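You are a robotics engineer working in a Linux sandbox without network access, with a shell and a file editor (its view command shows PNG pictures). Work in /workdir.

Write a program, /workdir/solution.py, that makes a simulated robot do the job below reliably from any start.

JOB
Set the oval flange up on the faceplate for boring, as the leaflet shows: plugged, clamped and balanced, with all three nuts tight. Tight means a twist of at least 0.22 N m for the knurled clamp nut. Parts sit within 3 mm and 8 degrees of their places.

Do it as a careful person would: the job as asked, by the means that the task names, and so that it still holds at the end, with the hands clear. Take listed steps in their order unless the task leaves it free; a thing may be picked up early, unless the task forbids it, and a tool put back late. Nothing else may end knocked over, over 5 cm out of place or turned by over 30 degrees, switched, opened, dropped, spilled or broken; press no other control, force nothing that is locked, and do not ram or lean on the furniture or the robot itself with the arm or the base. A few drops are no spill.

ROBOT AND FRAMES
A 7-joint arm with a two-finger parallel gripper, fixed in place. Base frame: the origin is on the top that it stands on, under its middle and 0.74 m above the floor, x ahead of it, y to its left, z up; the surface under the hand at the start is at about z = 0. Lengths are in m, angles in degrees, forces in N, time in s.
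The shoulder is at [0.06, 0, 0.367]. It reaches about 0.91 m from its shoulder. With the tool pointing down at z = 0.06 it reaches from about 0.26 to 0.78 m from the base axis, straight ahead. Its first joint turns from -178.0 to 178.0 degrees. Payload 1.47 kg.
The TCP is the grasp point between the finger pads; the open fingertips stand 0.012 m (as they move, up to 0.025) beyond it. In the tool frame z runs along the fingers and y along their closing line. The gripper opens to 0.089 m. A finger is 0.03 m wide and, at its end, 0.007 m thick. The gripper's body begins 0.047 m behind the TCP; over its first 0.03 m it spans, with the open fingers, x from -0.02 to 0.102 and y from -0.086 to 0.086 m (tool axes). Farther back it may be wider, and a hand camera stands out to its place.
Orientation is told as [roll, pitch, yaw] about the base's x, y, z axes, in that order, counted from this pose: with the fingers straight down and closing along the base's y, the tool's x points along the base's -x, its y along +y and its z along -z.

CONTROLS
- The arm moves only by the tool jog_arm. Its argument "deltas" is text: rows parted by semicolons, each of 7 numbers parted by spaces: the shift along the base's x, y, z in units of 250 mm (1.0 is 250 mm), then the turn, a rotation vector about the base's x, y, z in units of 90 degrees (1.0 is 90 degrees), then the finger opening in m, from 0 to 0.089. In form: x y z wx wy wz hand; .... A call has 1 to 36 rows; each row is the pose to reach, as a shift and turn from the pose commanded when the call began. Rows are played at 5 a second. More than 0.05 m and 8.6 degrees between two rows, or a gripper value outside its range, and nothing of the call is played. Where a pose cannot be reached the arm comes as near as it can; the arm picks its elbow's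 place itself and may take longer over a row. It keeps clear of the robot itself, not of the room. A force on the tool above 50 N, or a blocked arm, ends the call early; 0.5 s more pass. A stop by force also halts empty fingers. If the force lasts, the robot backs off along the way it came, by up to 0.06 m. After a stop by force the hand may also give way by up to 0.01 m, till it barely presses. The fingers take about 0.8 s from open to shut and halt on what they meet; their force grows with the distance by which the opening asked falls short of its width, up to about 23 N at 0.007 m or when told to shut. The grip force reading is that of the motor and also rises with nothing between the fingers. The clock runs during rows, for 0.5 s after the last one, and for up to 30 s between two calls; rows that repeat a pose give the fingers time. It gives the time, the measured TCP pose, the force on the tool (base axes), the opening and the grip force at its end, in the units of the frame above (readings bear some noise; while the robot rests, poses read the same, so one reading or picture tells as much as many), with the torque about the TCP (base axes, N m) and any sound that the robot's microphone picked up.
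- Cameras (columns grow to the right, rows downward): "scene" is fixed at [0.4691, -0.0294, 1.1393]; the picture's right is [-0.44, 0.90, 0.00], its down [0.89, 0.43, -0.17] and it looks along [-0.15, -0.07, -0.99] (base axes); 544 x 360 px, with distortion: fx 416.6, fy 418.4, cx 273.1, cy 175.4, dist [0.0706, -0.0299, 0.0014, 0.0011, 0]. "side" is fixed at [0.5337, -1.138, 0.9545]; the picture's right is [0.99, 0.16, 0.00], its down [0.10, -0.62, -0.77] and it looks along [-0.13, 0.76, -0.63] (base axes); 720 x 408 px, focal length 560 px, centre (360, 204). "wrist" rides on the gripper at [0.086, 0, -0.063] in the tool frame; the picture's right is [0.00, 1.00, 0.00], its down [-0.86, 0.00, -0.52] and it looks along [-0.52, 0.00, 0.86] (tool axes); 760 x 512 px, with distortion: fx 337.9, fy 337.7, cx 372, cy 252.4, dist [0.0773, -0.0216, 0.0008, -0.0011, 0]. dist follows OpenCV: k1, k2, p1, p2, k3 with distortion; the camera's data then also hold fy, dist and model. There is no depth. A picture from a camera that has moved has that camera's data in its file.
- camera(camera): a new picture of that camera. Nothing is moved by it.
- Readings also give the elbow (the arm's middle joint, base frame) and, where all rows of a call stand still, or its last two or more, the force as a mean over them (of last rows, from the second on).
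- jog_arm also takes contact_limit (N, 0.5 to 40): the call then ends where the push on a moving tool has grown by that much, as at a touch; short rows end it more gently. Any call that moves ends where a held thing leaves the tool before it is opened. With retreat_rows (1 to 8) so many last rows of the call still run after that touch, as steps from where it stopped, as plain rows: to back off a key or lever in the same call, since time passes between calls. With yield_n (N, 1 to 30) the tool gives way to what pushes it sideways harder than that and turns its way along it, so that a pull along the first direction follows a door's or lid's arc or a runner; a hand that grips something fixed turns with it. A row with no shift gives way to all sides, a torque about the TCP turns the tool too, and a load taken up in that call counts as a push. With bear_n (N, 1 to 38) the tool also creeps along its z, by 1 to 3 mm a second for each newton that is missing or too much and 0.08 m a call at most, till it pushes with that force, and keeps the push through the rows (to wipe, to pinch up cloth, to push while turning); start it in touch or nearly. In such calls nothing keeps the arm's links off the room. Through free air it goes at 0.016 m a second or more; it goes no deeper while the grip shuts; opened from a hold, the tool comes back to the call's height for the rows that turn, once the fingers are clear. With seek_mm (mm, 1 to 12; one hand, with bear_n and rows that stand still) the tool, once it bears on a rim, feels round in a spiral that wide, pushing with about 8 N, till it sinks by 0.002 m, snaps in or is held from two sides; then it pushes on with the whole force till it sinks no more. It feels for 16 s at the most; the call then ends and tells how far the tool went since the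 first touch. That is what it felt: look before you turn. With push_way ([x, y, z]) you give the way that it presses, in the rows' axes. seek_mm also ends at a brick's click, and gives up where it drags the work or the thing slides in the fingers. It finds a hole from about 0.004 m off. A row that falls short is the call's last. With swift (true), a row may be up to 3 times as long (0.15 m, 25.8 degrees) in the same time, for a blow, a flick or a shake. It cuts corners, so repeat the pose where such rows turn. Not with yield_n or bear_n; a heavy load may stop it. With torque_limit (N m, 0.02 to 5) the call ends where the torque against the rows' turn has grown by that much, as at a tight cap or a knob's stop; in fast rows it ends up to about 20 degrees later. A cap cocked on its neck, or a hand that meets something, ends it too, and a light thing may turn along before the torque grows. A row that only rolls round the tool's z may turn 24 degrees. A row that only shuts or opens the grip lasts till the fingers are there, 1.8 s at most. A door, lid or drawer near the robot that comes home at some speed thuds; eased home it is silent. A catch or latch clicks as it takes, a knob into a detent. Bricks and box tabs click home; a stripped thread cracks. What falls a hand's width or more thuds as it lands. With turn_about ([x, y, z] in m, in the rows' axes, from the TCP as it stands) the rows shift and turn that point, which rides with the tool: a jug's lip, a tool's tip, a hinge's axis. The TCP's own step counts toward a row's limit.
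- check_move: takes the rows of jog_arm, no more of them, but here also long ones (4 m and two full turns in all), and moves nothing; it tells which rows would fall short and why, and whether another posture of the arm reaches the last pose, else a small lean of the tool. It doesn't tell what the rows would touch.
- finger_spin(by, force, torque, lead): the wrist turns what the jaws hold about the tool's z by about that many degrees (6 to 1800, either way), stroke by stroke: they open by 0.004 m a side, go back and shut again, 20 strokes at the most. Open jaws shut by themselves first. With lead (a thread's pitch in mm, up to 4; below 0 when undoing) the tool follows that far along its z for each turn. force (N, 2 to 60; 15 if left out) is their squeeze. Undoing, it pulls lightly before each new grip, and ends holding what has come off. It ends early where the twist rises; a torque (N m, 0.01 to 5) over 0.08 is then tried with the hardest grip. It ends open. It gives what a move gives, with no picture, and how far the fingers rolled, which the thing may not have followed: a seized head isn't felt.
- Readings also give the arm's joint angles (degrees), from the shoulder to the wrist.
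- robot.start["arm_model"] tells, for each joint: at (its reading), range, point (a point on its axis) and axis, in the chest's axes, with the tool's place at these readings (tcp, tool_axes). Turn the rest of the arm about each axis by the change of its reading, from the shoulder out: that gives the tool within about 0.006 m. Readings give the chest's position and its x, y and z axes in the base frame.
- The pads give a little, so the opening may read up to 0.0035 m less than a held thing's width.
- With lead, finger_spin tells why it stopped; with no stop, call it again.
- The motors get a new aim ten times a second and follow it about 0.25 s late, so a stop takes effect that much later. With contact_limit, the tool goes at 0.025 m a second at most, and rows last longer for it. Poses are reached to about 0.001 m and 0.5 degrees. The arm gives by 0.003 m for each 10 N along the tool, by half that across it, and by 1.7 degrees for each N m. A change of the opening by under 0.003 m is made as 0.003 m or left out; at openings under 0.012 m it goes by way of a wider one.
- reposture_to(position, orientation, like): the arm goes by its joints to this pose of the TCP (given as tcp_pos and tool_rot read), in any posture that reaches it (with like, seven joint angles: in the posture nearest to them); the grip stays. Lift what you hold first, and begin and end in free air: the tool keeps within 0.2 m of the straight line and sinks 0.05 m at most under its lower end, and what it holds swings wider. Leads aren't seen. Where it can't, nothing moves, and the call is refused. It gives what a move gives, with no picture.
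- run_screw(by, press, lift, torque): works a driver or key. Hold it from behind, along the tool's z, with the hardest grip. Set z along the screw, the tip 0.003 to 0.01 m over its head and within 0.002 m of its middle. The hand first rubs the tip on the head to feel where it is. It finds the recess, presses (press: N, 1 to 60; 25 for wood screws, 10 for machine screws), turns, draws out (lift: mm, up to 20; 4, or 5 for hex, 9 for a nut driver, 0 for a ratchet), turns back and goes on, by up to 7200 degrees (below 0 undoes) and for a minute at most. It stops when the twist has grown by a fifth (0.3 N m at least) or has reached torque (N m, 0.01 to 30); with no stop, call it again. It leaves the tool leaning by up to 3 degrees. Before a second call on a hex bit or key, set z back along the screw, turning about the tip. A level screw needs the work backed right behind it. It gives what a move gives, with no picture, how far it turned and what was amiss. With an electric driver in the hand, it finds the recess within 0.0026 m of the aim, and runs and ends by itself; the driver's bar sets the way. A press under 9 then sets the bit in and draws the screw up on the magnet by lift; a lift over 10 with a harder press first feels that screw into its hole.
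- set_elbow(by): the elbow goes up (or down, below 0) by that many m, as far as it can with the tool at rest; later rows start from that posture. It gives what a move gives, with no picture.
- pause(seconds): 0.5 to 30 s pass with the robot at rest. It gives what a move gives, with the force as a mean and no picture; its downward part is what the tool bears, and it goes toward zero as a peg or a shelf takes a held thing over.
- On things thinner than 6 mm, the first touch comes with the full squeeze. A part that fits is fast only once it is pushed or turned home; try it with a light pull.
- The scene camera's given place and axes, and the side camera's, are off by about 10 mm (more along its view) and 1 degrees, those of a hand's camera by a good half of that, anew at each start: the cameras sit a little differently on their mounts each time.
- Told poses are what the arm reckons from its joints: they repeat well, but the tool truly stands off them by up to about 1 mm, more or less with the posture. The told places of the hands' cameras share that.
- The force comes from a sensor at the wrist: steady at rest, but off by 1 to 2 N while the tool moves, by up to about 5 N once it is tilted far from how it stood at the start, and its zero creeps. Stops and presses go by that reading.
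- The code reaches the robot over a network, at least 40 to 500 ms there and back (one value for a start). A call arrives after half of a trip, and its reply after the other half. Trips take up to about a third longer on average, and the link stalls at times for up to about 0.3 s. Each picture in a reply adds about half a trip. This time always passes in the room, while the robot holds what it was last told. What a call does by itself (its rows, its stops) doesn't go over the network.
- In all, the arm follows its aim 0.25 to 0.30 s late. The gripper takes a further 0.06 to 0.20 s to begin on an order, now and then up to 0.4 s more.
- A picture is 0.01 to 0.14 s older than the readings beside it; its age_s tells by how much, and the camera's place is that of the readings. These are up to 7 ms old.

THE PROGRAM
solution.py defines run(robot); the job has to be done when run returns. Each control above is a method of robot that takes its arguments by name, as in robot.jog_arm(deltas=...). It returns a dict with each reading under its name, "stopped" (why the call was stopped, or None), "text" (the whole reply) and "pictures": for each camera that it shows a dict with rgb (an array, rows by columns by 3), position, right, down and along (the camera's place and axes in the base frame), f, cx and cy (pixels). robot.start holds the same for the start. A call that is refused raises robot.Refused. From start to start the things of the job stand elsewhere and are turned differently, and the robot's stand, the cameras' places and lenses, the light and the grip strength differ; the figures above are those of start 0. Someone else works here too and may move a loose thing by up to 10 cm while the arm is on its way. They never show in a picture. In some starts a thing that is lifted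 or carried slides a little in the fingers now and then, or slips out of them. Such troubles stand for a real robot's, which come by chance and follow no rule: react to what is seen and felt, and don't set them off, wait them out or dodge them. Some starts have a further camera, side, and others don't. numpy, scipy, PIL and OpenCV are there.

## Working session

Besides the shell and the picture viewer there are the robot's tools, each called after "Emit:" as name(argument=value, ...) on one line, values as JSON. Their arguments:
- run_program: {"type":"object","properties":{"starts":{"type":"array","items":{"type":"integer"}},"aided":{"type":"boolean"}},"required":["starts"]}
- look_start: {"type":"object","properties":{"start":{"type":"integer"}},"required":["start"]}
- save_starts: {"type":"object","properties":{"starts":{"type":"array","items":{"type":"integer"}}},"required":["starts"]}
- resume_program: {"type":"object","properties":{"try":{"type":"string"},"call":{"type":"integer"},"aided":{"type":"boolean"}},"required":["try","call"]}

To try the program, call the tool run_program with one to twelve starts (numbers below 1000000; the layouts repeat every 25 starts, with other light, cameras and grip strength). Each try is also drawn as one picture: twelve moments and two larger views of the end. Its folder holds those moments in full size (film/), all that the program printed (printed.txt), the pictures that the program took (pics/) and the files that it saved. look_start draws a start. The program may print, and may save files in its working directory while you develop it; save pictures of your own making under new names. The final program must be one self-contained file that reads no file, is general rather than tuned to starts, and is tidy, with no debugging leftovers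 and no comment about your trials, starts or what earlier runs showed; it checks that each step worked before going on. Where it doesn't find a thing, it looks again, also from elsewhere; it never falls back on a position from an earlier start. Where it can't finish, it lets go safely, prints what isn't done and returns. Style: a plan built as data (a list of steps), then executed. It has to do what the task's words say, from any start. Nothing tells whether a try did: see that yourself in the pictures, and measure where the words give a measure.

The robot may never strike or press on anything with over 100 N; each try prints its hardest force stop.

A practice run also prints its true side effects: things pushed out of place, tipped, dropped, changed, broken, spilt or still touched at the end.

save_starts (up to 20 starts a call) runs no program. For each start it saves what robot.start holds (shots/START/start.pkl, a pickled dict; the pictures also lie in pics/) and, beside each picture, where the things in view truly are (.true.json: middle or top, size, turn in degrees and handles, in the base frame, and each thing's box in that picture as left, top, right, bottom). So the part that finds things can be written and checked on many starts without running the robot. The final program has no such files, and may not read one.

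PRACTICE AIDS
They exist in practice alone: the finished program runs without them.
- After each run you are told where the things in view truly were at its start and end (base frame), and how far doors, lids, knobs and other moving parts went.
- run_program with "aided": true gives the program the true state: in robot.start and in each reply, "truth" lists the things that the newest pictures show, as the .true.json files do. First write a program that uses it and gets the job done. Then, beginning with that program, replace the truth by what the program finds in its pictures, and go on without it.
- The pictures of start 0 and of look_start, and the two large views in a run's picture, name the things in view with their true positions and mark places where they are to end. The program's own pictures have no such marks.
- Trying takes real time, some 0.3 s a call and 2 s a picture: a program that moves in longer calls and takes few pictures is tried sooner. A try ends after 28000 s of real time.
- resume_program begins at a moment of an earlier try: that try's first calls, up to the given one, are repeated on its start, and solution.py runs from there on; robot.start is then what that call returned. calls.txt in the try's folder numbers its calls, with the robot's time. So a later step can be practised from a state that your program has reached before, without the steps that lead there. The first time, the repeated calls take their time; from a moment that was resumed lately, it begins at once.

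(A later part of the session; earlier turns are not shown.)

```bash
cd /workdir/dev; cat src/b_xsearch.py src/c_hand.py
```

```text
# ---------------------------------------------------------------- finding things

# The ways a part can rest, as the tilt of its axis; a leaning one lies on its head and the tip of its stem.
UPRIGHT, LEANING, LYING, UPTURNED = 0, 72, 90, 180


def resting(shape, stance, level, at=(0, 0), yaw=0.0):
    """The thing as it rests on that level, with its middle over `at`."""
    T = pose(yaw=yaw, pitch=stance)
    T[:2, 3] = np.array(at[:2]) - apply(T, shape.middle)[:2]
    T[2, 3] = level - apply(T, shape.corners)[:, 2].min()
    return Thing(shape, T)


def colour_match(thing, view):
    """How far the thing's main body shows its colour."""
    body = thing.shape.solids[0]
    corners = apply(thing.T, body.corners)
    rim = corners[cv2.convexHull(view.project(corners).astype(np.float32), returnPoints=False)[:, 0]]
    points = corners.mean(0) + 0.72 * (np.vstack([rim, (rim + np.roll(rim, 1, 0)) / 2]) - corners.mean(0))
    points = points[view.sees(points)]
    return float(view.sample(view.likeness(body.colour), view.project(points)).mean()) if len(points) else 0.0


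def judge(thing, views):
    """The thing with its score by outline and colour; the worst third of the views is left out."""
    scores = [match(thing, view) * min(1, 0.3 + 2 * colour_match(thing, view))
              for view in views if view.sees(thing.landmarks).mean() > 0.45]
    scores = sorted(scores, reverse=True)[:len(scores) - len(scores) // 3]
    return Thing(thing.shape, thing.T, float(np.mean(scores)) if scores else 0.0)


def settle(thing, views):
    """Fits a thing that rests on something level to the views that show it, and judges it."""
    views = [view for view in views if view.sees(thing.landmarks).mean() > 0.45]
    lean = 0.01 if abs(thing.T[2, 2]) > 0.9999 else 2
    play = (3, 3, 0.5, lean, lean, 6 if thing.shape.period or not thing.standing else 0.01)
    return judge(refine(thing, views, play), views) if views else Thing(thing.shape, thing.T)


class Search:
    """Looks for things in some views, within `reach` of a place."""

    def __init__(self, views, near, reach):
        self.views, self.near, self.reach = views, near, reach
        self.cell = float(np.clip(reach / 60, 1.5 * MM, 3 * MM))
        span = np.arange(-reach, reach, self.cell)
        self.xs, self.ys = near[0] + span, near[1] + span
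        self.layers, self.parts = {}, {}

    def covers(self, thing, share=0.8):
        """Whether the thing is within reach, and some view shows that share of it."""
        return (apart(thing.middle, self.near) < 1.4 * self.reach + thing.shape.radius
                and any(view.sees(thing.landmarks).mean() > share for view in self.views))

    def part(self, support):
        """The search on and around one thing."""
        if support not in self.parts:
            self.parts[support] = Search(self.views, support.middle, support.shape.radius + 0.02)
        return self.parts[support]

    def colours(self, colour, z):
        """A map of that colour at that height, as a mean over the views, and how many views show each cell."""
        z = round(z / 0.005) * 0.005
        if z not in self.layers:
            grid = np.stack(np.broadcast_arrays(self.xs[None], self.ys[:, None], z), -1)
            self.layers[z] = []
            for view in self.views:
                seen = view.sees(grid[1::3, 1::3].reshape(-1, 3)).reshape(len(grid[1::3]), -1)
                self.layers[z].append((view.project(grid).astype(np.float32),
                                       cv2.resize(seen.astype(np.float32), grid.shape[:2]) > 0.7))
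        count = sum(seen.astype(np.float32) for _, seen in self.layers[z])
        total = sum(view.sample(view.likeness(colour), uv) * seen for view, (uv, seen) in zip(self.views, self.layers[z]))
        return total / np.maximum(count, 1), count

    def plain_places(self, colour):
        """Places on the bench top that have nothing but that colour around them."""
        plain = cv2.blur(self.colours(colour, 0)[0], (int(0.1 / self.cell),) * 2)[::6, ::6]
        rows, columns = np.nonzero(plain > 0.8 * plain.max())
        return at_height(np.c_[self.xs[6 * columns], self.ys[6 * rows]], 0)

    def guesses(self, shape, stance, level):
        """The places where a patch of the thing's colour and size stands out, each with its likely turns."""
        colour = shape.solids[0].colour
        heights = apply(resting(shape, stance, level).T, shape.solids[0].corners)[:, 2]
        fallen = stance in (LEANING, LYING)
        flat, count = self.colours(colour, heights.mean() if fallen else heights.max() - 2 * MM)
        half = int((shape.bulk + 0.012) / self.cell)
        period = 360 if fallen else shape.period
        yaws = np.arange(0, min(period, 180) or 1, np.clip(0.3 / shape.bulk, 3, 15))
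        responses = []
        for yaw in yaws:
            patch = np.zeros((2 * half + 1,) * 2, np.uint8)
            for solid in shape.solids:
                corners = apply(resting(shape, stance, level, yaw=yaw).T, solid.corners)[:, :2] / self.cell + half
                if solid.colour == colour:
                    cv2.fillConvexPoly(patch, cv2.convexHull((16 * corners).astype(np.int32)), 1, shift=4)
            gap = cv2.distanceTransform(1 - patch, cv2.DIST_L2, 3) * self.cell
            border = (gap > 3 * MM) & (gap < 10 * MM)
            responses.append(cv2.filter2D(flat, -1, patch / patch.sum() - 0.7 * border / border.sum()))
        best = np.max(responses, axis=0)
        peaks = (best == maximum_filter(best, int(max(0.018, shape.radius) / self.cell))) & (best > 0.1) & (count > 0)
        for row, column in sorted(np.argwhere(peaks).tolist(), key=lambda cell: -best[tuple(cell)])[:12]:
            yaw = yaws[np.argmax([response[row, column] for response in responses])]
            turns = np.arange(0, 360, 15) if fallen else np.arange(0, period or 1, 180)
            yield [resting(shape, stance, level, (self.xs[column], self.ys[row]), yaw + turn) for turn in turns]

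    def snap(self, guesses):
        """The best of some guesses at one place, drawn onto the edges of the nearest views."""
        marks, middle = guesses[0].landmarks, guesses[0].middle
        shares = {view: view.sees(marks).mean() for view in self.views}
        views = sorted((view for view in self.views if shares[view] > 0.45),
                       key=lambda view: np.linalg.norm(view.eye - middle) * (2 - shares[view]))
        slid = [slide(guess, view, 0.007) for guess in guesses for view in views[:1 if len(guesses) > 2 else 2]]
        return max((judge(thing, views[:4]) for thing in best_first(slid)[:4]), key=score_of, default=guesses[0])

    def find(self, shape, stance, level):
        """Things of that shape that rest so; some may be wrong, as their scores tell."""
        snapped = map(self.snap, self.guesses(shape, stance, level))
        return [settle(thing, self.views) for thing in snapped if thing.score > 0.2]


def score_of(thing):
    return thing.score


def best_first(things):
    return sorted(things, key=score_of, reverse=True)


def distinct(things):
    """The things, best first, without those that would lie inside a better one."""
    kept = []
    for thing in best_first(things):
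        if not any(thing.overlaps(other) for other in kept):
            kept.append(thing)
    return kept


def find_leaflet(views, plate):
    """The leaflet, which leans behind the faceplate."""
    guesses = [slide(Thing(SHEET, plate @ pose((x, 0.195, -FACE_HEIGHT), yaw)), view, 0.03, plate[:3, :2].T)
               for x in (-0.055, 0, 0.055) for yaw in (-2, 0, 2) for view in views]
    return max((refine(guess, views, (8, 8, 0.5, 0.2, 0.1, 2), plate, (8, 4, 2)) for guess in best_first(guesses)[:4]),
               key=score_of)


# ---------------------------------------------------------------- the hand and its room

SHOULDER = np.array([0.06, 0.0, 0.367])
FLIP = np.diag([-1.0, 1.0, -1.0, 1.0])
CAMERA_AT = np.array([0.086, 0.0, -0.063])
WIDEST = 0.089
RELEASE = 0.006
BOX_MARGINS = np.array([0, 0, 0, 0, 1, 1, 3, 3, 5]) * MM


def azimuth(point):
    return heading(point - SHOULDER)


@dataclass(frozen=True, eq=False)
class Aim:
    """A pose of the tool with its closing line level; a positive pitch raises the camera's side."""
    at: np.ndarray
    yaw: float
    pitch: float = 0.0

    @staticmethod
    def of(T, near=0.0):
        """The aim nearest to a 4x4 tool pose, with its yaw counted near that one."""
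        return Aim(T[:3, 3].copy(), near + wrap(heading(T[:3, 1]) - 90 - near), heading((-T[2, 2], T[2, 0])))

    @cached_property
    def T(self):
        return pose(self.at, self.yaw, self.pitch) @ FLIP

    @cached_property
    def wrist(self):
        """The middle of the arm's wrist, which is set off from the tool's axis towards the shoulder."""
        axis = self.T[:3, 2]
        back = self.at - 0.247 * axis
        side = SHOULDER + 0.25 * UP - back
        side -= (side @ axis) * axis
        return back + 0.076 * side / np.linalg.norm(side)

    @cached_property
    def stretch(self):
        return np.linalg.norm(self.wrist - SHOULDER)

    @property
    def in_reach(self):
        return 0.15 < self.stretch < 0.644 and apart(self.wrist, SHOULDER) > 0.12

    @property
    def cost(self):
        """A cost that grows with the lean, and towards the limits of the reach and of the wrist's turn."""
        spare = min(self.twist, 360 - self.twist) - abs(self.pitch * np.sin(np.radians(self.twist)))
        if not self.in_reach or spare < 15:
            return np.inf
        return (3 * np.exp((self.stretch - 0.644) / 0.015) + 3 * np.exp((0.15 - self.stretch) / 0.04)
                + 6 * np.exp(-spare / 25) + (self.pitch / 35) ** 2)

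    def shifted(self, shift):
        return Aim(self.at + shift, self.yaw, self.pitch)

    def backed(self, distance):
        return self.shifted(-distance * self.T[:3, 2])

    def turn_from(self, other):
        return np.hypot(self.yaw - other.yaw, self.pitch - other.pitch)

    @property
    def twist(self):
        """The yaw against the way from the shoulder, 0 to 360; the wrist's end stops are at both ends."""
        return (self.yaw - azimuth(self.at)) % 360

    def wound(self):
        """The same pose, with the yaw counted as the wrist has to turn."""
        return Aim(self.at, azimuth(self.at) + self.twist, self.pitch)


def overhead(turn, reach, z, yaw, pitch=0.0):
    """An aim by its turn about the shoulder and its reach from there."""
    return Aim(SHOULDER * (1, 1, 0) + reach * towards(turn) + z * UP, yaw, pitch)


def spaced(waypoints, step, turn):
    """Poses along the waypoints after the first, at most so far and so many degrees apart."""
    aims = []
    for a, b in zip(waypoints, waypoints[1:]):
        count = int(np.ceil(max(np.linalg.norm(b.at - a.at) / step, b.turn_from(a) / turn) - 1e-6))
        aims += [Aim(a.at + (b.at - a.at) * s, a.yaw + (b.yaw - a.yaw) * s, a.pitch + (b.pitch - a.pitch) * s)
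                 for s in np.linspace(0, 1, count + 1)[1:]]
    return aims


def tip_reach(opening):
    """How far the fingertips stand beyond the TCP; they swing on links of 55 mm."""
    return np.sqrt(0.055 ** 2 - (opening / 2 - 0.009) ** 2) - 0.030


@cache
def hand_boxes(opening):
    """The hand as boxes in the tool frame, by their two corners; the fingers' boxes come first."""
    inner, tip = opening / 2 / MM, tip_reach(opening) / MM
    boxes = []
    for half_width, thickness, low, high in ((15, 7, tip - 17, tip), (15, 12.5, tip - 42, tip - 17),
                                             (17, 24, tip - 62, tip - 41)):
        boxes += [((-half_width, inner, low), (half_width, inner + thickness, high)),
                  ((-half_width, -inner - thickness, low), (half_width, -inner, high))]
    span = max(inner + 42, 62)
    boxes += [((-20, -span, -100), (20, span, -47)), ((20, -40, -115), (108, 40, -47)),
              ((-45, -55, -300), (45, 55, -77))]
    return np.array(boxes) * MM


def finger_shape(opening):
    """The fingers, their links and the gripper's body, a little swollen, as they screen the hand camera."""
    inner, tip = opening / 2 / MM, tip_reach(opening) / MM
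    solids = [block(*box.T) for box in hand_boxes(opening)[[0, 1, 2, 3, 6]] / MM + [[-1, -0.5, 0], [1, 0.5, 1.5]]]
    link = [(inner, tip - 42), (inner + 14, tip - 42), (0.5 * inner + 40, -47), (5, -47)]
    return Shape('fingers', solids + [Solid([(x, side * y, z) for x in (-18, 18) for y, z in link]) for side in (1, -1)])


def gaze(target, distance, yaw, pitch):
    """The pose from which the hand camera has the target in view above the fingers, at that distance."""
    axes = Aim(np.zeros(3), yaw, pitch).T[:3, :3]
    return Aim(target - axes @ (CAMERA_AT + distance * np.array([-0.42, 0, 0.907])), yaw, pitch).wound()
```

```bash
cd /workdir/dev; cat src/c_room.py src/d_arm.py src/e_job.py
```

```text
def carried(held, aim):
    """A thing that is given in the tool's frame, at this pose of the tool."""
    return Thing(held.shape, aim.T @ held.T, held.score)


def in_hand(thing, aim):
    return Thing(thing.shape, inverse(aim.T) @ thing.T, thing.score)


class Room:
    """The things around the hand, as obstacles and as screens."""

    def __init__(self, things):
        self.things = things
        self.points = np.vstack([thing.skin for thing in things]).astype(np.float32)
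        self.tree = cKDTree(self.points)
        self.leaflet = cKDTree(np.vstack([thing.skin for thing in things if thing.shape is SHEET] + [-UP]))

    def clearance(self, aim, opening):
        """The least gap around the hand, up to 1 cm. It counts threefold ahead of the tips, which feel their way."""
        boxes = hand_boxes(round(opening, 4))
        centres, halves = boxes.mean(1), (boxes[:, 1] - boxes[:, 0]) / 2
        axes = aim.T[:3, :3].astype(np.float32)
        gaps = centres @ axes[2] + aim.at[2] - halves @ abs(axes[2])
        gaps[:2] *= 3
        local = self.points[self.points @ axes[:, 2] < aim.at @ axes[:, 2] + 0.036] @ axes - aim.at @ axes
        for group in (slice(0, 6), slice(6, 9)):
            near = local[((local > boxes[group, 0].min(0) - 0.015) & (local < boxes[group, 1].max(0) + 0.015)).all(1)]
            if len(near):
                outside = np.maximum(abs(near[:, None] - centres[group]) - halves[group], 0)
                outside[:, :2, 2] *= 3 if group.start == 0 else 1
                gaps[group] = np.minimum(gaps[group], np.sqrt((outside * outside).sum(2).min(0)))
        forearm = aim.wrist + np.outer((0, 0.2, 0.4), SHOULDER + 0.15 * UP - aim.wrist)
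        return min((gaps - BOX_MARGINS).min(), self.leaflet.query(forearm, distance_upper_bound=0.1)[0].min() - 0.08, 0.01)

    def gap(self, thing):
        """The least gap between a thing and the obstacles, up to 1 cm."""
        return min(self.tree.query(thing.skin[::2], distance_upper_bound=0.01)[0].min(), 0.01)

    def hidden(self, points, aim):
        """The share of the points that the hand camera cannot see from this pose of the tool."""
        eye = apply(aim.T, CAMERA_AT)
        return np.any([thing.hides(points, eye) for thing in self.things], axis=0).mean()

    def passes(self, aims, opening, held, margin):
        """Whether the hand, with what it holds, keeps that margin and its reach at all these poses."""
        return all(aim.in_reach and self.clearance(aim, opening) >= margin
                   and (held is None or self.gap(carried(held, aim)) >= margin) for aim in aims)

    def route(self, start, goal, opening, held):
        """The lowest clear way between two poses in free air, or None."""
        count = int(max(np.linalg.norm(goal.at - start.at) / 0.035, goal.turn_from(start) / 7)) + 2
        shares = np.linspace(0, 1, count + 1)
        turns, radii, slope, twists, pitches = np.linspace(
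            *[(azimuth(end.at), apart(end.at, SHOULDER), end.at[2], end.yaw - azimuth(end.at), end.pitch)
              for end in (start, goal)], count + 1).T
        bow = np.minimum(1, 3 * np.minimum(shares, 1 - shares))
        tracks = [np.linspace(start.at, goal.at, count + 1)]
        tracks += [SHOULDER + np.array([r * towards(turn) for r, turn in zip(reach, turns)])
                   for reach in (radii, radii + (0.36 - radii) * bow)]
        margin = 0.8 * min(min(self.clearance(end, opening), self.gap(carried(held, end)) if held else 1)
                           for end in (start, goal))
        for height, lean, rise, track in product((0, 0.13, 0.16, 0.2, 0.26, 0.34), (1, 1 - bow), (1, bow), tracks):
            places = np.c_[track[:, :2], slope + rise * np.maximum(height - slope, 0)]
            way = [Aim(at, azimuth(at) + twist, pitch) for at, twist, pitch in zip(places, twists, pitches * lean)]
            way = spaced([start] + way + [goal], 0.044, 8) or [goal]
            probes = way[::-3] + spaced([start] + way, 0.02, 8)
            if min(apart(at, SHOULDER) for at in places) > 0.09 and self.passes(probes, opening, held, max(margin, 0)):
                return way
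        return None

    def vantages(self, target, count):
        """Poses from which the hand camera sees the bench around a place, each from another side."""
        around = target + at_height(circle(0.05, count=8), 0.012)
        aims = [gaze(target, distance, azimuth(target) + twist, pitch) for distance, twist, pitch in
                product((0.26, 0.33), range(60, 301, 30), (-20, -5, 10, 25, 40))]
        costs = {aim: aim.cost - (aim.pitch / 35) ** 2 + ((aim.pitch - 15) / 30) ** 2 + 4 * aim.at[2]
                 + 4 * self.hidden(around, aim) for aim in aims if aim.at[2] > 0.14 and self.passes([aim], 0, None, 0.009)}
        chosen = []
        for aim in sorted(costs, key=costs.get):
            eye = apply(aim.T, CAMERA_AT)
            if len(chosen) < count and all(apart(eye, apply(other.T, CAMERA_AT)) > 0.09 for other in chosen):
                chosen.append(aim)
        return sorted(chosen, key=lambda aim: aim.twist)


# ---------------------------------------------------------------- grasps

PITCHES = (0, 10, -10, 20, -20, 30, -30, 40, 50, 60, 70)
APPROACH = 0.085
ABOVE = 0.012


@dataclass
class Seat:
    """Where a part is to go, and how far it slides straight down to get there.

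    On the bench it may face any way. A nut on its stud has to lie on the tool's axis.
    """
    thing: Thing
    slides: float
    on_bench: bool = False

    @property
    def hover(self):
        return UP * (self.slides + ABOVE)

    def poses(self, held):
        """The poses of the tool, its closing line level, that put the held part on the seat."""
        shape, T = self.thing.shape, self.thing.T
        if shape is NUT and not self.on_bench and (held.T[2, 2] > -0.9985 or abs(held.middle[0]) > 2 * MM):
            return []
        flips = [np.eye(4), pose(UP * shape.height, 180, 180)][:1 + shape.two_faced]
        turns = np.arange(0, 360, 15 if self.on_bench or not shape.period else shape.period)
        aims = []
        for flip in flips:
            tool = flip @ inverse(held.T)
            spins = [0] if shape.period else [side - heading(tool[:3, 1]) for side in (90, 270)[:2 - self.thing.upright]]
            for spin, turn in product(spins, turns):
                there = pose(self.thing.middle, turn) @ pose(-self.thing.middle) @ T @ pose(yaw=spin) @ tool
                aim = Aim.of(there)
                if abs(there[2, 1]) < 0.1 and -50 < aim.pitch < 75:
                    aims.append(aim.wound())
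        return aims


def squeeze_cost(gap):
    return np.inf if gap < 0.7 * MM else max(0, 5 * MM / gap - 1)


def placing(room, seat, held, yaw):
    """The cheapest clear way to seat the held part: its cost, the tool's pose, and how far above that it lets go."""
    best = (np.inf, None, 0)
    opening = held.shape.width + RELEASE
    guided = seat.slides > 0.01 and not seat.on_bench and held.shape is not NUT
    options = [(aim.cost + abs(aim.yaw - yaw) / 300 + 500 * drop, aim, drop)
               for aim, drop in product(seat.poses(held), (0, 3 * MM, 5 * MM) if guided else (0,))]
    for cost, aim, drop in sorted(options, key=lambda option: option[0]):
        if cost > best[0] - 0.3 or cost == np.inf:
            break
        low = aim.shifted(UP * drop)
        cost += squeeze_cost(room.clearance(low, opening))
        free = [low.shifted(seat.hover * share) for share in (0.3, 0.6, 1)] + [low.backed(0.03), low.backed(0.06)]
        if cost < best[0] and room.passes(free, opening, None, 0.7 * MM):
            best = (cost, aim, drop)
    return best


@cache
def grips(band, slant):
    """Places for the middle of a part's band on the pads, as (cost, across, depth from the fingertips).

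    `slant` is the angle between the part's axis and the fingers.
    """
    length = band[1] - band[0]
    along, across = np.outer(towards(slant)[:2], np.linspace(-0.5, 0.5, 21) * length)
    usual = max(length / 2 - 1.5, 3.5)
    options = []
    for offset, depth in product((0, 5, -5, 9, -9), (usual, usual - 2.5, usual + 3)):
        touch = ((abs(offset + across) < 14) & (along < depth)).mean() * length
        if touch > 3.4:
            options.append((1.5 * (min(length, 10) / touch) ** 2 + (offset / 7) ** 2 + 0.15 * abs(depth - usual) + 1.5 / depth,
                            offset * MM, depth * MM))
    return options


def grasps(thing):
    """The poses of the tool in which the fingers close on the thing, each with a cost; cheapest first."""
    shape = thing.shape
    centre = apply(thing.T, UP * np.mean(shape.band) * MM)
    if shape is STRAP or not thing.standing:
        yaws = heading(thing.T[:3, 0 if thing.standing else 2]) + np.array([0, 180])
    else:
        yaws = np.arange(0, 360, 10)
    options = []
    for yaw, pitch in product(yaws, PITCHES):
        axes = Aim(centre, yaw, pitch).T[:3, :3]
        plain = Aim(centre - axes[:, 2] * tip_reach(shape.width), yaw, pitch).wound()
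        axis, strain = axes.T @ thing.T[:3, 2], plain.cost
        options += [(cost + strain, plain, axes @ (-offset, 0, depth))
                    for cost, offset, depth in grips(shape.band, round(heading((axis[2], axis[0])))) if strain < np.inf]
    for cost, plain, shift in sorted(options, key=lambda option: option[0]):
        yield cost, plain.shifted(shift)


def way_out(room, thing, aim):
    """Waypoints that lift the thing off what it stands in, and then clear: up, back, or from under an overhang."""
    held, foot = in_hand(thing, aim), thing.skin[:, 2].min()
    core = apply(thing.T, (7 * MM * (thing.shape is STRAP), 0, 0))
    inside = room.points[np.hypot(*(room.points - core)[:, :2].T) < 6 * MM, 2]
    free = aim.shifted(UP * (np.max(inside[inside < foot + 0.055], initial=foot) - foot + 4 * MM))
    ways = [[free, free.shifted(UP * 0.05)], [free, free.backed(0.05), free.backed(0.05).shifted(UP * 0.025)],
            [free, free.backed(APPROACH)]]
    for turn in range(0, 360, 45):
        aside = free.shifted(0.014 * towards(aim.yaw + turn))
        ways.append([free, aside, aside.shifted(UP * 0.05)])
    best = (MM, None)
    for way in ways:
        aims = spaced(way, 0.01, 10)
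        if room.passes([free] + aims, thing.shape.width, None, 0.5 * MM):
            gap = min(room.gap(carried(held, step)) for step in aims)
            best = max(best, (gap, way), key=lambda option: option[0])
        if best[0] > 3.5 * MM:
            break
    return best[1]


@dataclass
class Grasp:
    """A way to take a thing: the tool's pose and opening, and the way out."""
    cost: float
    thing: Thing
    aim: Aim
    opening: float
    way_out: list

    @property
    def hover(self):
        return self.aim.backed(0.045 / np.cos(np.radians(min(abs(self.aim.pitch), 45))))


def plan_grasp(room, thing, seat, limit, shunned):
    """The best way below a cost limit to take the thing so that it can go on the seat, or None."""
    best, placings, width = None, {}, thing.shape.width
    for cost, aim in grasps(thing):
        if cost > limit:
            break
        if any(aim.turn_from(other) < 15 and apart(aim.at, other.at) < 0.03 for other in shunned):
            continue
        held = in_hand(thing, aim)
        key = (*(held.T[:3, 3] / MM).round(), *(50 * held.T[:3, 2]).round(), *(50 * held.T[:3, 0] * bool(thing.shape.period)).round())
        if placings.get(key, 0) + cost > limit:
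            continue
        tight, opening = min((squeeze_cost(room.clearance(aim, width + slack)) + extra, width + slack)
                             for slack, extra in ((0.012, 0), (0.006, 1)))
        if cost + tight > limit:
            continue
        if key not in placings:
            placings[key] = placing(room, seat, held, aim.yaw)[0]
        grasp = Grasp(cost + tight + placings[key], thing, aim, opening, [])
        if grasp.cost < limit:
            grasp.cost += 8 * room.hidden(apply(thing.T, thing.shape.solids[0].corners[::10]), grasp.hover) ** 2
        if (grasp.cost < limit and room.passes([aim], width, None, 0.7 * MM)
                and room.passes(spaced([aim, aim.backed(APPROACH)], 0.02, 10), opening, None, 0.7 * MM)):
            grasp.way_out = way_out(room, thing, aim)
            if grasp.way_out:
                best, limit = grasp, grasp.cost - 0.5
    return best


# ---------------------------------------------------------------- the arm

class Trouble(Exception):
    """A step did not go as it should and may be tried again; `lost` is where its part was last known."""

    def __init__(self, message, lost=None):
        super().__init__(message)
        self.lost = lost


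class GiveUp(Exception):
    """The job cannot be finished."""


class Arm:
    """Moves the tool and takes pictures; keeps track of the commanded pose and opening."""

    def __init__(self, robot):
        self.robot = robot
        self.reading = robot.start
        self.opening = min(robot.start['grip_width'], WIDEST)
        self.trim, self.neutral = np.eye(4), np.zeros(2)
        self.mounts = []
        self.take_bearings(self.measured)

    @property
    def width(self):
        return self.reading['grip_width']

    @property
    def measured(self):
        T = pose(self.reading['tcp_pos'])
        T[:3, :3] = Rotation.from_euler('xyz', self.reading['tool_rot'], degrees=True).as_matrix()
        return T @ FLIP

    def holds(self, shape):
        return -4 * MM < self.width - shape.width < 2.5 * MM

    def take_bearings(self, T):
        """Counts further moves from this pose, with the yaw wound as the wrist's joints are."""
        joints = self.reading['joint angles']
        near = 180 + azimuth(T[:3, 3]) - joints[6] - joints[4] * np.cos(np.radians(joints[5]))
        self.T, self.aim = T, Aim.of(T, near)

    def rows(self, aims, opening):
        return ';'.join(' '.join('%.5f' % value for value in (
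            *(aim.at - self.T[:3, 3]) / 0.25,
            *Rotation.from_matrix(aim.T[:3, :3] @ self.T[:3, :3].T).as_rotvec(degrees=True) / 90, opening))
            for aim in aims)

    def jog(self, aims, opening=None, **options):
        """Plays one call of rows; tells whether it ran to its end."""
        self.opening = self.opening if opening is None else float(np.clip(opening, 0, WIDEST))
        self.reading = self.robot.jog_arm(deltas=self.rows(aims, self.opening), **options)
        missed = np.linalg.norm(self.measured[:3, 3] - aims[-1].at) > 5 * MM
        if self.reading['stopped'] or missed or 'bear_n' in options:
            self.take_bearings(self.measured)
            return False
        self.T, self.aim = aims[-1].T, aims[-1]
        return True

    def follow(self, waypoints, opening=None, step=0.045, **options):
        """Goes through the waypoints; tells whether nothing stopped the arm."""
        aims = spaced([self.aim] + list(waypoints), step, 8.0) + [waypoints[-1]]
        while aims:
            count = 1
            while count < min(len(aims), 36) and aims[count].turn_from(self.aim) < 130:
                count += 1
            if not self.jog(aims[:count], opening, **options):
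                return False
            aims = aims[count:]
        return True

    def grip(self, opening):
        self.jog([self.aim] * 2, opening)

    def falls_short(self, waypoints):
        """Whether the robot says that it cannot follow these waypoints."""
        aims = waypoints[:-3:len(waypoints) // 30 + 1] + waypoints[-3:]
        try:
            return 'would fall short' in self.robot.check_move(deltas=self.rows(aims, self.opening))['text']
        except self.robot.Refused:
            return True

    def spin(self, **options):
        self.reading = self.robot.finger_spin(**options)
        self.opening = self.width
        self.take_bearings(self.measured)

    def straighten(self, aim):
        """Goes by the joints to this pose, with the elbow up and the wrist wound as the aim is."""
        like = [azimuth(aim.at), -10, 0, 128, 0, 61, 180 - aim.twist]
        with suppress(self.robot.Refused):
            self.reading = self.robot.reposture_to(position=aim.at.tolist(), like=like,
                                                   orientation=[0, aim.pitch, wrap(aim.yaw)])
            self.take_bearings(self.measured)

    def look(self):
        """A view from the hand camera. Its told place is steadier than the readings, so moves count from it."""
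        view = View(self.robot.camera(camera='wrist')['pictures']['wrist'], self.trim, self.neutral)
        self.mounts.append(inverse(self.measured) @ view.told)
        mount = np.mean(self.mounts, axis=0)
        mount[:3, :3] = Rotation.from_matrix(mount[:3, :3]).as_matrix()
        self.take_bearings(view.told @ inverse(mount))
        view.screens = [Thing(finger_shape(self.width), self.T)]
        return view


# ---------------------------------------------------------------- the job

@dataclass(frozen=True)
class Step:
    """A part and its seat on the faceplate, in mm: where its foot goes, and how far it slides in."""
    what: str
    shape: Shape
    at: tuple
    slides: float
    yaw: float = 0


PLAN = [
    Step('centre bush', BUSH, (0, 0, -12), 12),
    Step('outer bush', BUSH, (80, 0, -12), 12),
    Step('first rest button', BUTTON, (40, 17, -12), 12),
    Step('second rest button', BUTTON, (40, -17, -12), 12),
    Step('flange', FLANGE, (40, 0, 10), 0),
    Step('centre plug', PLUG, (0, 0, 0), 22),
    Step('outer plug', PLUG, (80, 0, 0), 22),
    Step('first heel post', POST, (40, 74, -12), 12),
    Step('second heel post', POST, (40, -74, -12), 12),
    Step('first strap', STRAP, (40, 51, 22), 27, yaw=-90),
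    Step('second strap', STRAP, (40, -51, 22), 27, yaw=90),
    Step('large weight', LARGE_WEIGHT, (-72, 0, 0), 45),
    Step('small weight', SMALL_WEIGHT, (-72, 0, 14), 31),
    Step('first clamp washer', WASHER, (40, 44, 32), 17),
    Step('second clamp washer', WASHER, (40, -44, 32), 17),
    Step('weight washer', WASHER, (-72, 0, 28), 17),
    Step('first clamp nut', NUT, (40, 44, 37), 12),
    Step('second clamp nut', NUT, (40, -44, 37), 12),
    Step('weight nut', NUT, (-72, 0, 33), 12),
]

SURE, LIKELY = 0.62, 0.45


class Bench:
    """What is known to be where."""

    def __init__(self, plate, views):
        self.plate = plate
        sheet = find_leaflet(views, plate)
        self.furniture = [Thing(FACEPLATE, plate), Thing(STUD_SHAPES, plate), Thing(STAND, np.eye(4)),
                          sheet, Thing(PROP, sheet.T)]
        self.loose, self.fitted = [], {}
        for view in views:
            view.screens += self.furniture
        search = Search(views, plate[:3, 3], 0.62)
        racks = [rack for shape in (LOW_RACK, TALL_RACK, HOLDER) for rack in search.find(shape, UPRIGHT, 0)]
        racks = [rack for rack in distinct(racks) if rack.score > 0.35]
        self.furniture += racks + [Thing(PEGS, rack.T) for rack in racks if rack.shape is HOLDER]
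        self.bare = search.plain_places('bench')
        for view in views:
            view.screens += racks
        self.update(search)

    @property
    def fixed(self):
        return self.furniture + list(self.fitted.values())

    def room(self, without=None):
        return Room([thing for thing in self.fixed + self.loose if thing is not without])

    def seat(self, step):
        return Seat(Thing(step.shape, self.plate @ pose(np.array(step.at) * MM, step.yaw)), step.slides * MM)

    def spare_seat(self, shape, stance, near):
        """A free spot on the bench, in easy reach, where a part can be put down to be taken anew."""
        gaps = self.room().tree.query(self.bare + UP * 0.03)[0]
        costs = [max(0, 0.08 - gap) * 40 + abs(apart(at, SHOULDER) - 0.43) * 5 + apart(at, near)
                 for at, gap in zip(self.bare, gaps)]
        return Seat(resting(shape, stance, 0, self.bare[np.argmin(costs)]), 0.04, on_bench=True)

    def wanted(self, shape):
        return sum(step.shape is shape and step not in self.fitted for step in PLAN)

    def lacking(self, score=LIKELY):
        """The kinds of part of which too few are known with that score."""
        return [shape for shape in PARTS
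                if sum(thing.shape is shape and thing.score > score for thing in self.loose) < self.wanted(shape)]

    def footings(self, shape, usual):
        """The ways a part may rest, as (stance, level, what it rests on); either the usual ones or the rest."""
        tops = [(thing.skin[:, 2].max(), thing) for thing in self.furniture
                if thing.shape in (LOW_RACK, TALL_RACK, HOLDER, FACEPLATE)]
        if usual:
            return ([(UPRIGHT, 0, None)]
                    + [(UPRIGHT, PEG_SHOULDER, thing) for _, thing in tops if thing.shape is HOLDER and shape is WASHER]
                    + [(UPRIGHT, top - shape.stem, thing) for top, thing in tops if thing.shape is not HOLDER and shape.stem])
        stances = [UPRIGHT] + [UPTURNED, LYING] * (shape.band[0] > 0 and not shape.period) + [LEANING] * (shape in (BUSH, BUTTON, PLUG))
        return [(stance, top, thing) for stance, (top, thing) in product(stances, [(0, None)] + tops)][1:]

    def update(self, search):
        """Checks the parts that these views should show, and looks for those that are lacking."""
        self.loose = [settle(search.snap([thing]), search.views) if search.covers(thing) else thing for thing in self.loose]
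        for usual in (True, False):
            found = list(self.loose)
            for shape in self.lacking(SURE):
                for stance, level, support in self.footings(shape, usual):
                    if support is None:
                        found += search.find(shape, stance, level)
                    elif search.covers(support, 0.2):
                        found += [thing for thing in search.part(support).find(shape, stance, level)
                                  if support.holds(np.r_[thing.middle[:2], support.middle[2]][None], 0)[0]]
            found = distinct(thing for thing in found if thing.score > LIKELY
                             and not any(thing.overlaps(other) for other in self.fitted.values()))
            self.loose = [thing for shape in PARTS for thing in [t for t in found if t.shape is shape][:self.wanted(shape)]]
```

```bash
cd /workdir/dev; cat src/f_job.py; cat dbg.py t13.py t15.py tr.py
```

```text
# Survey poses as (turn from the faceplate about the shoulder, reach, pitch); views of the faceplate as
# (twist, distance, pitch); and places around the faceplate to look at when a part is still missing.
SURVEY = ((75, 0.36, 5), (42, 0.5, 25), (5, 0.54, 25), (-32, 0.54, 25), (-35, 0.36, 0), (22, 0.36, 0))
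GAZES = ((180, 0.27, 22), (60, 0.25, 0), (180, 0.2, -8), (300, 0.25, 0))
NOOKS = ((-0.42, 0.26), (-0.24, 0.26), (-0.38, 0.02), (-0.22, -0.16), (-0.08, 0.13), (0.04, -0.19), (0.28, -0.14),
         (0.16, 0.08), (0.34, 0.22))
HIGH = 0.34
TRIES = 9
TWIST = 0.35


class Job:
    """Carries out the steps of the plan."""

    def __init__(self, robot):
        self.robot = robot
        self.arm = Arm(robot)
        self.bench = None
        self.held = None
        self.shunned = []

    # -------------------------------------------------------- moving and looking

    def sweep(self, goal):
        """Goes round the shoulder to a pose high above the bench."""
        ends = [(azimuth(aim.at), apart(aim.at, SHOULDER), aim.at[2], aim.yaw, aim.pitch) for aim in (self.arm.aim, goal)]
        way = np.linspace(*ends, int(abs(ends[1][0] - ends[0][0]) / 10) + 2)[1:]
        self.arm.follow([overhead(turn, reach, z, yaw, pitch) for turn, reach, z, yaw, pitch in way], 0.0)

    def way_to(self, goal, opening=0.0):
        way = self.bench.room().route(self.arm.aim, goal, max(opening, self.arm.width), self.held)
        if way is None:
            raise Trouble('there is no clear way')
        return way

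    def go(self, way, opening=None, **options):
        arrived = self.arm.follow(way, opening, **options)
        self.mind_hold()
        if not arrived:
            raise Trouble('the arm stopped on its way')

    def mind_hold(self):
        if self.held and not self.arm.holds(self.held.shape):
            name, self.held = self.held.shape.name, None
            raise Trouble(f'the {name} has left the fingers', lost=self.arm.aim.at)

    def look(self, without=None):
        view = self.arm.look()
        view.screens += [thing for thing in self.bench.fixed if thing is not without]
        return view

    def look_at(self, places, count):
        """Views of these places, each from that many sides."""
        views = []
        for aim in [aim for place in places for aim in self.bench.room().vantages(place, count)]:
            with suppress(Trouble):
                way = self.way_to(aim)
                if not self.arm.falls_short(way):
                    self.go(way, 0.0)
                    views.append(self.look())
        return views

    def back_off(self):
        """Draws the hand out of whatever it is among."""
        aim = self.arm.aim
        if aim.at[2] < 0.2:
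            self.arm.follow([aim.shifted(UP * 0.05) if self.held else aim.backed(0.06)], step=0.02)

    def straighten(self):
        """Gives the arm its plain posture, high above the bench."""
        aim = self.arm.aim
        goal = overhead(azimuth(aim.at), 0.4, HIGH, azimuth(aim.at) + np.clip(aim.yaw - azimuth(aim.at), 90, 270))
        self.arm.follow(self.bench.room().route(aim, goal, self.arm.width, self.held) or [aim.shifted(UP * 0.1)])
        if self.arm.aim.at[2] > HIGH - 0.05:
            self.arm.straighten(goal)

    # -------------------------------------------------------- surveying

    def spot_faceplate(self):
        """The faceplate's rough pose, from the first pictures or else from further ones."""
        best = (0, None)
        for picture in self.robot.start['pictures'].values():
            if best[0] < 0.7:
                best = max(best, spot_faceplate(View(picture)), key=lambda spot: spot[0])
        for turn in (0, -50, 50, 100, -100):
            if best[0] < 0.7:
                self.sweep(overhead(turn, 0.4, HIGH, turn + 180, 10))
                views = (self.arm.look(), View(self.robot.camera(camera='scene')['pictures']['scene']))
                best = max(best, *map(spot_faceplate, views), key=lambda spot: spot[0])
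        if best[0] < 0.55:
            raise GiveUp('the faceplate is nowhere to be seen')
        return best[1]

    def survey(self):
        """Calibrates the hand camera on the faceplate, and charts the bench."""
        arm = self.arm
        arm.follow([Aim(np.r_[arm.aim.at[:2], max(HIGH, arm.aim.at[2])], arm.aim.yaw)], 0.0)
        arm.straighten(Aim(arm.aim.at, azimuth(arm.aim.at) + 180))
        rough, views, calibration = self.spot_faceplate(), [], None
        for skew in (0, 12, -12):
            way = azimuth(rough[:3, 3]) + skew
            aims = [overhead(way + turn, reach, HIGH, way + turn + 180, pitch) for turn, reach, pitch in SURVEY]
            for aim in aims + [gaze(rough[:3, 3], distance, way + twist, pitch) for twist, distance, pitch in GAZES]:
                self.sweep(aim)
                views.append(arm.look())
            calibration = calibrate(views, rough)
            if calibration:
                break
            self.sweep(aims[-1])
        else:
            raise GiveUp('the marks on the faceplate cannot be made out')
        arm.trim, plate = calibration
        ring = apply(plate, at_height(circle(0.07), MM))
        for view in views:
            view.T = view.told @ arm.trim
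        arm.neutral = np.median(np.vstack([view.sample(view.chroma, view.project(ring))[view.sees(ring)] for view in views]), 0)
        for view in views:
            view.neutral = arm.neutral
        self.bench = Bench(plate, views)
        if self.bench.lacking():
            self.comb(2)

    def comb(self, sides):
        """Looks into all corners of the bench, until no part is lacking."""
        for nook in sorted(apply(self.bench.plate, at_height(np.array(NOOKS), -FACE_HEIGHT)), key=azimuth, reverse=True):
            if self.bench.lacking():
                self.search(nook, sides)

    def search(self, place, sides=3):
        views = self.look_at([place], sides)
        if views:
            self.bench.update(Search(views, place, 0.2))

    # -------------------------------------------------------- taking a part

    def choose(self, step):
        """The best grasp of a part for this step; if none suits its seat, one from which it can be put down better."""
        best, limit = None, 30
        things = [thing for thing in self.bench.loose if thing.shape is step.shape]
        for stance, extra in ((None, 0), (UPRIGHT, 8), (LYING, 14)):
            for thing in things:
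                if limit > extra + 2 and (stance != LYING or thing.T[2, 2] < -0.5):
                    seat = self.bench.seat(step) if stance is None else self.bench.spare_seat(step.shape, stance, thing.middle)
                    grasp = plan_grasp(self.bench.room(thing), thing, seat, limit - extra, self.shunned)
                    if grasp:
                        best, limit = grasp, grasp.cost + extra - 2
        return best

    def approach(self, step):
        """Brings the open hand over a part for this step, by a way that the arm can follow."""
        for _ in range(12):
            grasp = self.choose(step)
            if grasp is None:
                break
            self.shunned.append(grasp.aim)
            with suppress(Trouble):
                way = self.way_to(grasp.aim.backed(APPROACH), grasp.opening) + [grasp.hover]
                if not self.arm.falls_short(way + [grasp.aim]):
                    self.go(way, grasp.opening)
                    return grasp
        self.shunned = []
        raise Trouble(f'no {step.shape.name} can be reached')

    def recognise(self, thing):
        """The thing as a close view shows it, whichever end is up; None if it is not there."""
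        view = self.look()
        view.screens += [other for other in self.bench.loose if other is not thing]
        seen = settle(slide(thing, view, 0.005), [view])
        if thing.standing and not (thing.shape.two_faced or thing.shape.period):
            other = resting(thing.shape, UPTURNED * thing.upright, thing.skin[:, 2].min(), thing.middle)
            other = settle(slide(other, view, 0.008), [view])
            seen = other if other.score > seen.score + 0.05 else seen
        return seen if seen.score > LIKELY else None

    def fetch(self, step):
        arm, loose = self.arm, self.bench.loose
        grasp = self.approach(step)
        seen = self.recognise(grasp.thing)
        loose.remove(grasp.thing)
        if seen is None:
            raise Trouble(f'the {step.shape.name} is not where it was', lost=grasp.thing.middle)
        if seen.upright != grasp.thing.upright or apart(seen.middle, grasp.thing.middle) > 4 * MM:
            loose.append(seen)
            self.shunned.pop()
            raise Trouble(f'the {step.shape.name} does not lie as it seemed to')
        turn = wrap(heading(seen.T[:3, 1]) - heading(grasp.thing.T[:3, 1])) * bool(step.shape.period or not seen.standing)
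        move = pose(np.r_[seen.middle[:2], 0], turn) @ pose(-np.r_[grasp.thing.middle[:2], 0])
        aim, *way = (Aim.of(move @ aim.T, aim.yaw) for aim in [grasp.aim] + grasp.way_out)
        arm.follow([aim.backed(0.035), aim], contact_limit=5)
        if np.linalg.norm(arm.aim.at - aim.at) < 2.5 * MM:
            arm.grip(0.0)
        if not arm.holds(step.shape) or arm.opening > 0:
            arm.grip(grasp.opening)
            raise Trouble(f'the fingers missed the {step.shape.name}', lost=seen.middle)
        self.held = in_hand(Thing(step.shape, move @ grasp.thing.T), arm.aim)
        self.shunned = []
        self.go(way, step=0.02)

    # -------------------------------------------------------- putting it in place

    def measure_hold(self, view):
        """Sees how the part sits in the fingers, in which it may have slid or turned."""
        aim, thing = self.arm.aim, carried(self.held, self.arm.aim)
        level = pose(yaw=aim.yaw)
        ahead, aside = level[:3, :2].T
        guesses = [thing]
        for tilt, axis in product((0, -10, 10, -20, 20), (UP, ahead)):
            tilted = pose(aim.at, aim.yaw, tilt) @ inverse(pose(aim.at, aim.yaw)) @ thing.T
            guesses.append(slide(Thing(thing.shape, tilted), view, 0.01, np.array([axis, aside * 0.15])))
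        same, *others = (refine(guess, [view], (1, 0.8, 1.5, 0.3, 3, 1.5), level)
                         for guess in guesses[:1] + best_first(guesses[1:])[:3])
        best = max(others, key=score_of)
        seen = best if best.score > same.score + 0.06 else same
        if seen.score > 0.35:
            self.held = in_hand(seen, aim)

    def line_up(self, seat):
        """Brings the held part over the seat; gives the tool's pose for letting go, or None if the hold does not suit."""
        arm, room = self.arm, self.bench.room()
        for _ in range(3):
            _, aim, drop = placing(room, seat, self.held, arm.aim.yaw)
            if aim is None:
                return None
            way = self.way_to(aim.shifted(seat.hover))
            if arm.falls_short(way + [aim]):
                return None
            self.go(way)
            view = self.look()
            self.measure_hold(view)
            better = min(seat.poses(self.held), key=aim.turn_from, default=None)
            if better and better.turn_from(aim) < 3 and np.linalg.norm(better.at - aim.at) < 3 * MM:
                view.screens.append(carried(self.held, arm.aim))
                plate, count = locate_faceplate(view, self.bench.plate)
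                shift = apply(plate @ inverse(self.bench.plate), seat.thing.middle) - seat.thing.middle
                trusted = count > 70 and np.linalg.norm(shift) < 2.5 * MM and not seat.on_bench
                return better.shifted(shift * (1, 1, 0) * trusted + UP * drop)
        return None

    def lower(self, aim, seat):
        """Lowers the held part until it touches; tells how far above that pose the tool stays."""
        self.arm.follow([aim.shifted(seat.hover * 0.95), aim.shifted(-UP * 2 * MM)], contact_limit=6)
        self.mind_hold()
        return self.arm.aim.at[2] - aim.at[2]

    def feel_in(self, aim):
        """Feels for the hole with a light push; tells how far above that pose the tool stays."""
        self.arm.jog([self.arm.aim] * 4, bear_n=10, seek_mm=3, push_way=[0, 0, -1])
        self.mind_hold()
        return self.arm.aim.at[2] - aim.at[2]

    def let_go(self):
        shape, self.held = self.held.shape, None
        self.arm.grip(shape.width + RELEASE)
        self.arm.follow([self.arm.aim.backed(0.06)], step=0.025)

    def put_down(self):
        """Puts the held part on a free spot of the bench, upright if the hold allows."""
        for stance in (UPRIGHT, LYING):
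            seat = self.bench.spare_seat(self.held.shape, stance, self.arm.aim.at)
            aim = self.line_up(seat)
            if aim:
                self.lower(aim, seat)
                thing = carried(self.held, self.arm.aim)
                self.let_go()
                yaw = heading(thing.T[:3, 1]) - 90 if stance == UPRIGHT else heading(thing.T[:3, 2])
                self.bench.loose.append(resting(thing.shape, stance, 0, thing.middle, yaw))
                self.bench.loose[-1].score = SURE
                return
        raise Trouble('the part cannot be put down')

    def screw_down(self):
        """Turns the nut down its stud until the twist rises; tells whether it did."""
        arm = self.arm
        for _ in range(5):
            arm.spin(by=1800, lead=1.5, torque=TWIST)
            if arm.reading['stopped']:
                return 'nothing' not in arm.reading['stopped']
        return False

    def fit(self, step):
        """Puts the held part on its seat; tells whether it has been let go there."""
        seat = self.bench.seat(step)
        aim = self.line_up(seat)
        if aim is None:
            self.put_down()
            return False
        left = self.lower(aim, seat)
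        if step.shape is NUT:
            if left > seat.slides - 0.5 * MM:
                self.feel_in(aim)
            tight = self.screw_down()
            self.let_go()
            if not tight:
                raise Trouble('the nut does not come tight', lost=seat.thing.middle)
            return True
        if left > 1.7 * MM and seat.slides:
            left = self.feel_in(aim)
        if left > max(seat.slides - 5 * MM, 3 * MM):
            raise Trouble(f'the {step.shape.name} does not go in')
        self.let_go()
        return True

    def sits(self, step, views):
        """Whether the views show a part on this step's seat; if so, it is entered as fitted."""
        thing = self.bench.seat(step).thing
        seen = judge(refine(thing, views, (1.5, 1.5, 1.5, 1, 1, 2 if thing.shape.period else 0.01)), views)
        if seen.score > LIKELY and np.linalg.norm(apply(seen.T, thing.shape.corners) - apply(thing.T, thing.shape.corners), axis=1).max() < 2.6 * MM:
            self.bench.fitted[step] = thing
        return step in self.bench.fitted

    # -------------------------------------------------------- steps

    def recover(self, step, trouble):
        """Gets clear after a trouble, and looks for the part if it is lost."""
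        self.back_off()
        if trouble.lost is None:
            self.straighten()
            return
        seat = self.bench.seat(step).thing
        if apart(trouble.lost, seat.middle) < 0.04:
            views = self.look_at([seat.middle], 3)
            if views and step.shape is not NUT and self.sits(step, views):
                return
            askew = judge(refine(seat, views, (5, 5, 8, 6, 6, 8), reaches=(12, 8, 5, 3, 2, 1.3)), views) if views else seat
            if askew.score > SURE:
                self.bench.loose.append(askew)
            elif views:
                self.bench.update(Search(views, seat.middle, 0.2))
        else:
            self.search(trouble.lost * (1, 1, 0))
        for turn in range(0, 360, 90):
            if step.shape in self.bench.lacking():
                self.search(trouble.lost * (1, 1, 0) + 0.16 * towards(azimuth(trouble.lost) + turn), 2)

    def do(self, step):
        """Fetches the step's part, fits it and checks it, and tries again where that fails."""
        for _ in range(TRIES):
            try:
                if self.held is None:
                    if not any(thing.shape is step.shape for thing in self.bench.loose):
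                        self.comb(3)
                    self.fetch(step)
                if self.fit(step) and not self.sits(step, [self.look()]):
                    raise Trouble(f'the {step.shape.name} does not sit right', lost=self.arm.aim.at)
            except Trouble as trouble:
                print(f'{step.what}: {trouble}')
                self.recover(step, trouble)
            if step in self.bench.fitted:
                return
        raise GiveUp(f'the {step.what} cannot be fitted')

    def finish(self):
        """Puts down whatever is in the hand, and takes the hand clear."""
        if self.held:
            with suppress(Trouble):
                self.put_down()
        if self.held:
            self.arm.follow([self.arm.aim.shifted(-UP * self.arm.aim.at[2])], contact_limit=4)
            self.let_go()
        aim = self.arm.aim
        self.arm.follow([Aim(np.r_[aim.at[:2], max(aim.at[2], 0.25)], aim.yaw, aim.pitch)])


def run(robot):
    job = Job(robot)
    try:
        job.survey()
        for step in PLAN:
            job.do(step)
    except (GiveUp, robot.Refused) as reason:
        print(f'Stopped: {reason}')
    job.finish()
    undone = [step.what for step in PLAN if not job.bench or step not in job.bench.fitted]
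    print('Not done: ' + ', '.join(undone) if undone else 'The flange is set up, and all three nuts are tight.')


# ---- debug
import pickle, os, time, traceback
_LOG = open('log.txt', 'w')
def _f(x):
    if isinstance(x, (float, np.floating)): return '%.2f' % x if abs(x) > 0.1 else '%.3f' % x
    if isinstance(x, np.ndarray): return '[' + ' '.join('%.1f' % v for v in x.ravel()) + ']'
    return str(x)
def log(*a): print(*map(_f, a), file=_LOG, flush=True)
class Spy:
    def __init__(s, r): s.r = r; s.start = r.start; s.Refused = r.Refused; s.n = 0; s.pic = 0; s.real = {}; s.t0 = time.time()
    def __getattr__(s, name):
        def call(**k):
            t0 = time.time()
            try: out = getattr(s.r, name)(**k)
            except Exception as e: log('  #', s.n, name, 'REFUSED', e); raise
            s.n += 1; s.real[name] = s.real.get(name, 0) + time.time() - t0
            opt = {a: b for a, b in k.items() if a not in ('deltas', 'position', 'orientation', 'like', 'camera')}
            if name == 'camera': s.pic += 1; log('  #', s.n, 'pic', s.pic)
            elif name == 'check_move': log('  #', s.n, name, out['text'][:150])
            else:
                head = ' | '.join(l for l in out['text'].split('\n') if l.split(':')[0] not in ('time_s', 'tcp_pos', 'tool_rot', 'ft_force', 'torque', 'grip_width', 'gripper_force', 'joint angles', 'elbow', 'chest position', 'chest axes'))
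                log('  #', s.n, name[:3], k.get('deltas', '').count(';') + 1, opt or '', 't%.0f' % out['time_s'], np.array(out['tcp_pos']) * 1000, 'F', np.array(out['ft_force']), 'w%.1f' % (out['grip_width'] * 1000), 'q', *['%.0f' % q for q in out['joint angles']], 'Tz%.2f' % out['torque'][2], head)
            return out
        return call
from tr import *
import time,sys
for i in map(int,sys.argv[1:]):
    V=views(i); t0=time.time(); B=Bench(CAL[i][1],V); T=truth(i); C=B.loose
    print(i,'t',round(time.time()-t0),[(f.shape.name[:4],round(f.score,2)) for f in B.furniture[5:] if f.score],len(C),len(B.bare),' | '.join(s.name.split()[-1][:4]+' '+' '.join('%d%s'%(100*c.score,'' if s is NUT or any(x is s and np.linalg.norm(t['centre']-c.middle)<.005 for x,t in T) else '?') for c in C if c.shape is s) for s in PARTS),
    'missed',[(s.name,t['centre']) for s,t in T if not any(c.shape is s and apart(t['centre'],c.middle)<.004 for c in C)])
    pickle.dump((B.plate,[(t.shape.name,t.T) for t in B.furniture],[(t.shape.name,t.T,t.score) for t in B.loose],B.bare),open(f'bench{i%25}.pkl','wb'))
from tr import *
import time,sys
SH={s.name:s for s in globals().values() if isinstance(s,Shape)}
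def bench(i):
    p,f,l=pickle.load(open(f'bench{i}.pkl','rb')); B=Bench(p); B.furniture=[Thing(SH[n],T) for n,T in f]; B.loose=[Thing(SH[n],T,s) for n,T,s in l if s>.5]; return B
if __name__=='__main__':
  for i in map(int,sys.argv[1:]):
    B=bench(i); at=gaze(B.plate[:3,3],.25,azimuth(B.plate[:3,3])+180,0); out=[]; t0=time.time()
    for step in PLAN:
        seat=B.seat(step)
        plans=[(plan_grasp(B.room(t),t,seat,B.furniture),t) for t in B.loose if t.shape is step.shape]
        ok=[p for p in plans if p[0]]
        if not ok:
            out.append(f'{step.what} NONE{[t.middle.round(3) for _,t in plans]}')
            if plans: B.loose.remove(plans[0][1])
        else:
            g,t=min(ok,key=lambda p:p[0].cost); r1=B.room().route(at,g.hover,g.opening); B.loose.remove(t)
            held=Thing(t.shape,inverse(g.aim.T)@t.T); c,a=placing(B.room(),seat,held,g.aim.yaw); r2=B.room().route(g.way_out[-1],a.shifted(UP*seat.entry),t.shape.width,held); at=a.backed(.06)
            out.append('%s %.0f p%d%s%s'%(step.what.split()[-1][:4],g.cost,g.aim.pitch,'' if r1 else ' R1!',' h%d'%(100*max(w.at[2] for w in r2)) if r2 else ' R2!'))
        B.fitted[step]=seat.thing
    print(i,'t%.0f'%(time.time()-t0),'|'.join(out))
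import pickle,json
from sol import *
import geo
np.set_printoptions(suppress=True,precision=2,linewidth=200)
CAL=pickle.load(open('cals.pkl','rb'))
def shape_of(n):
    for s in PARTS:
        if s.name in n or (s is STRAP and 'strap' in n): return s
    if 'nut' in n: return NUT
def truth(i):
    out=[]
    for cam in ('scene','side','wrist'):
      for k in (i%25,i%25+25,i%25+50):
        try: L=json.load(open(f'/workdir/shots/{k}/pics/000_{cam}.true.json'))['things']
        except FileNotFoundError: continue
        for t in L:
            s=shape_of(t['name'])
            if s and not any(apart(t['centre'],o[1]['centre'])<0.004 for o in out): out.append((s,t))
    return out
def views(i):
    V=[View(p,CAL[i][0]) for p in geo.pics(f'007_start{i}')[1:]]
    for v in V:
        tool=v.told@inverse(MOUNT0); v.screens=[Thing(finger_shape(0),tool)]
    plate=CAL[i][1]; W=[]
    for v in V:
        g=apply(plate,at_height(circle(.07),0)); g=g[v.sees(g+UP*.001)]
        if len(g)>20: W.append(np.median(v.sample(v.chroma,v.project(g)),0))
    for v in V: v.neutral=np.median(W,0)
    return V
MOUNT0=np.eye(4); MOUNT0[:3,:3]=Rotation.from_matrix(np.array([[0,1,0],[-.856,0,-.517],[-.517,0,.856]]).T).as_matrix(); MOUNT0[:3,3]=CAMERA_AT
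```

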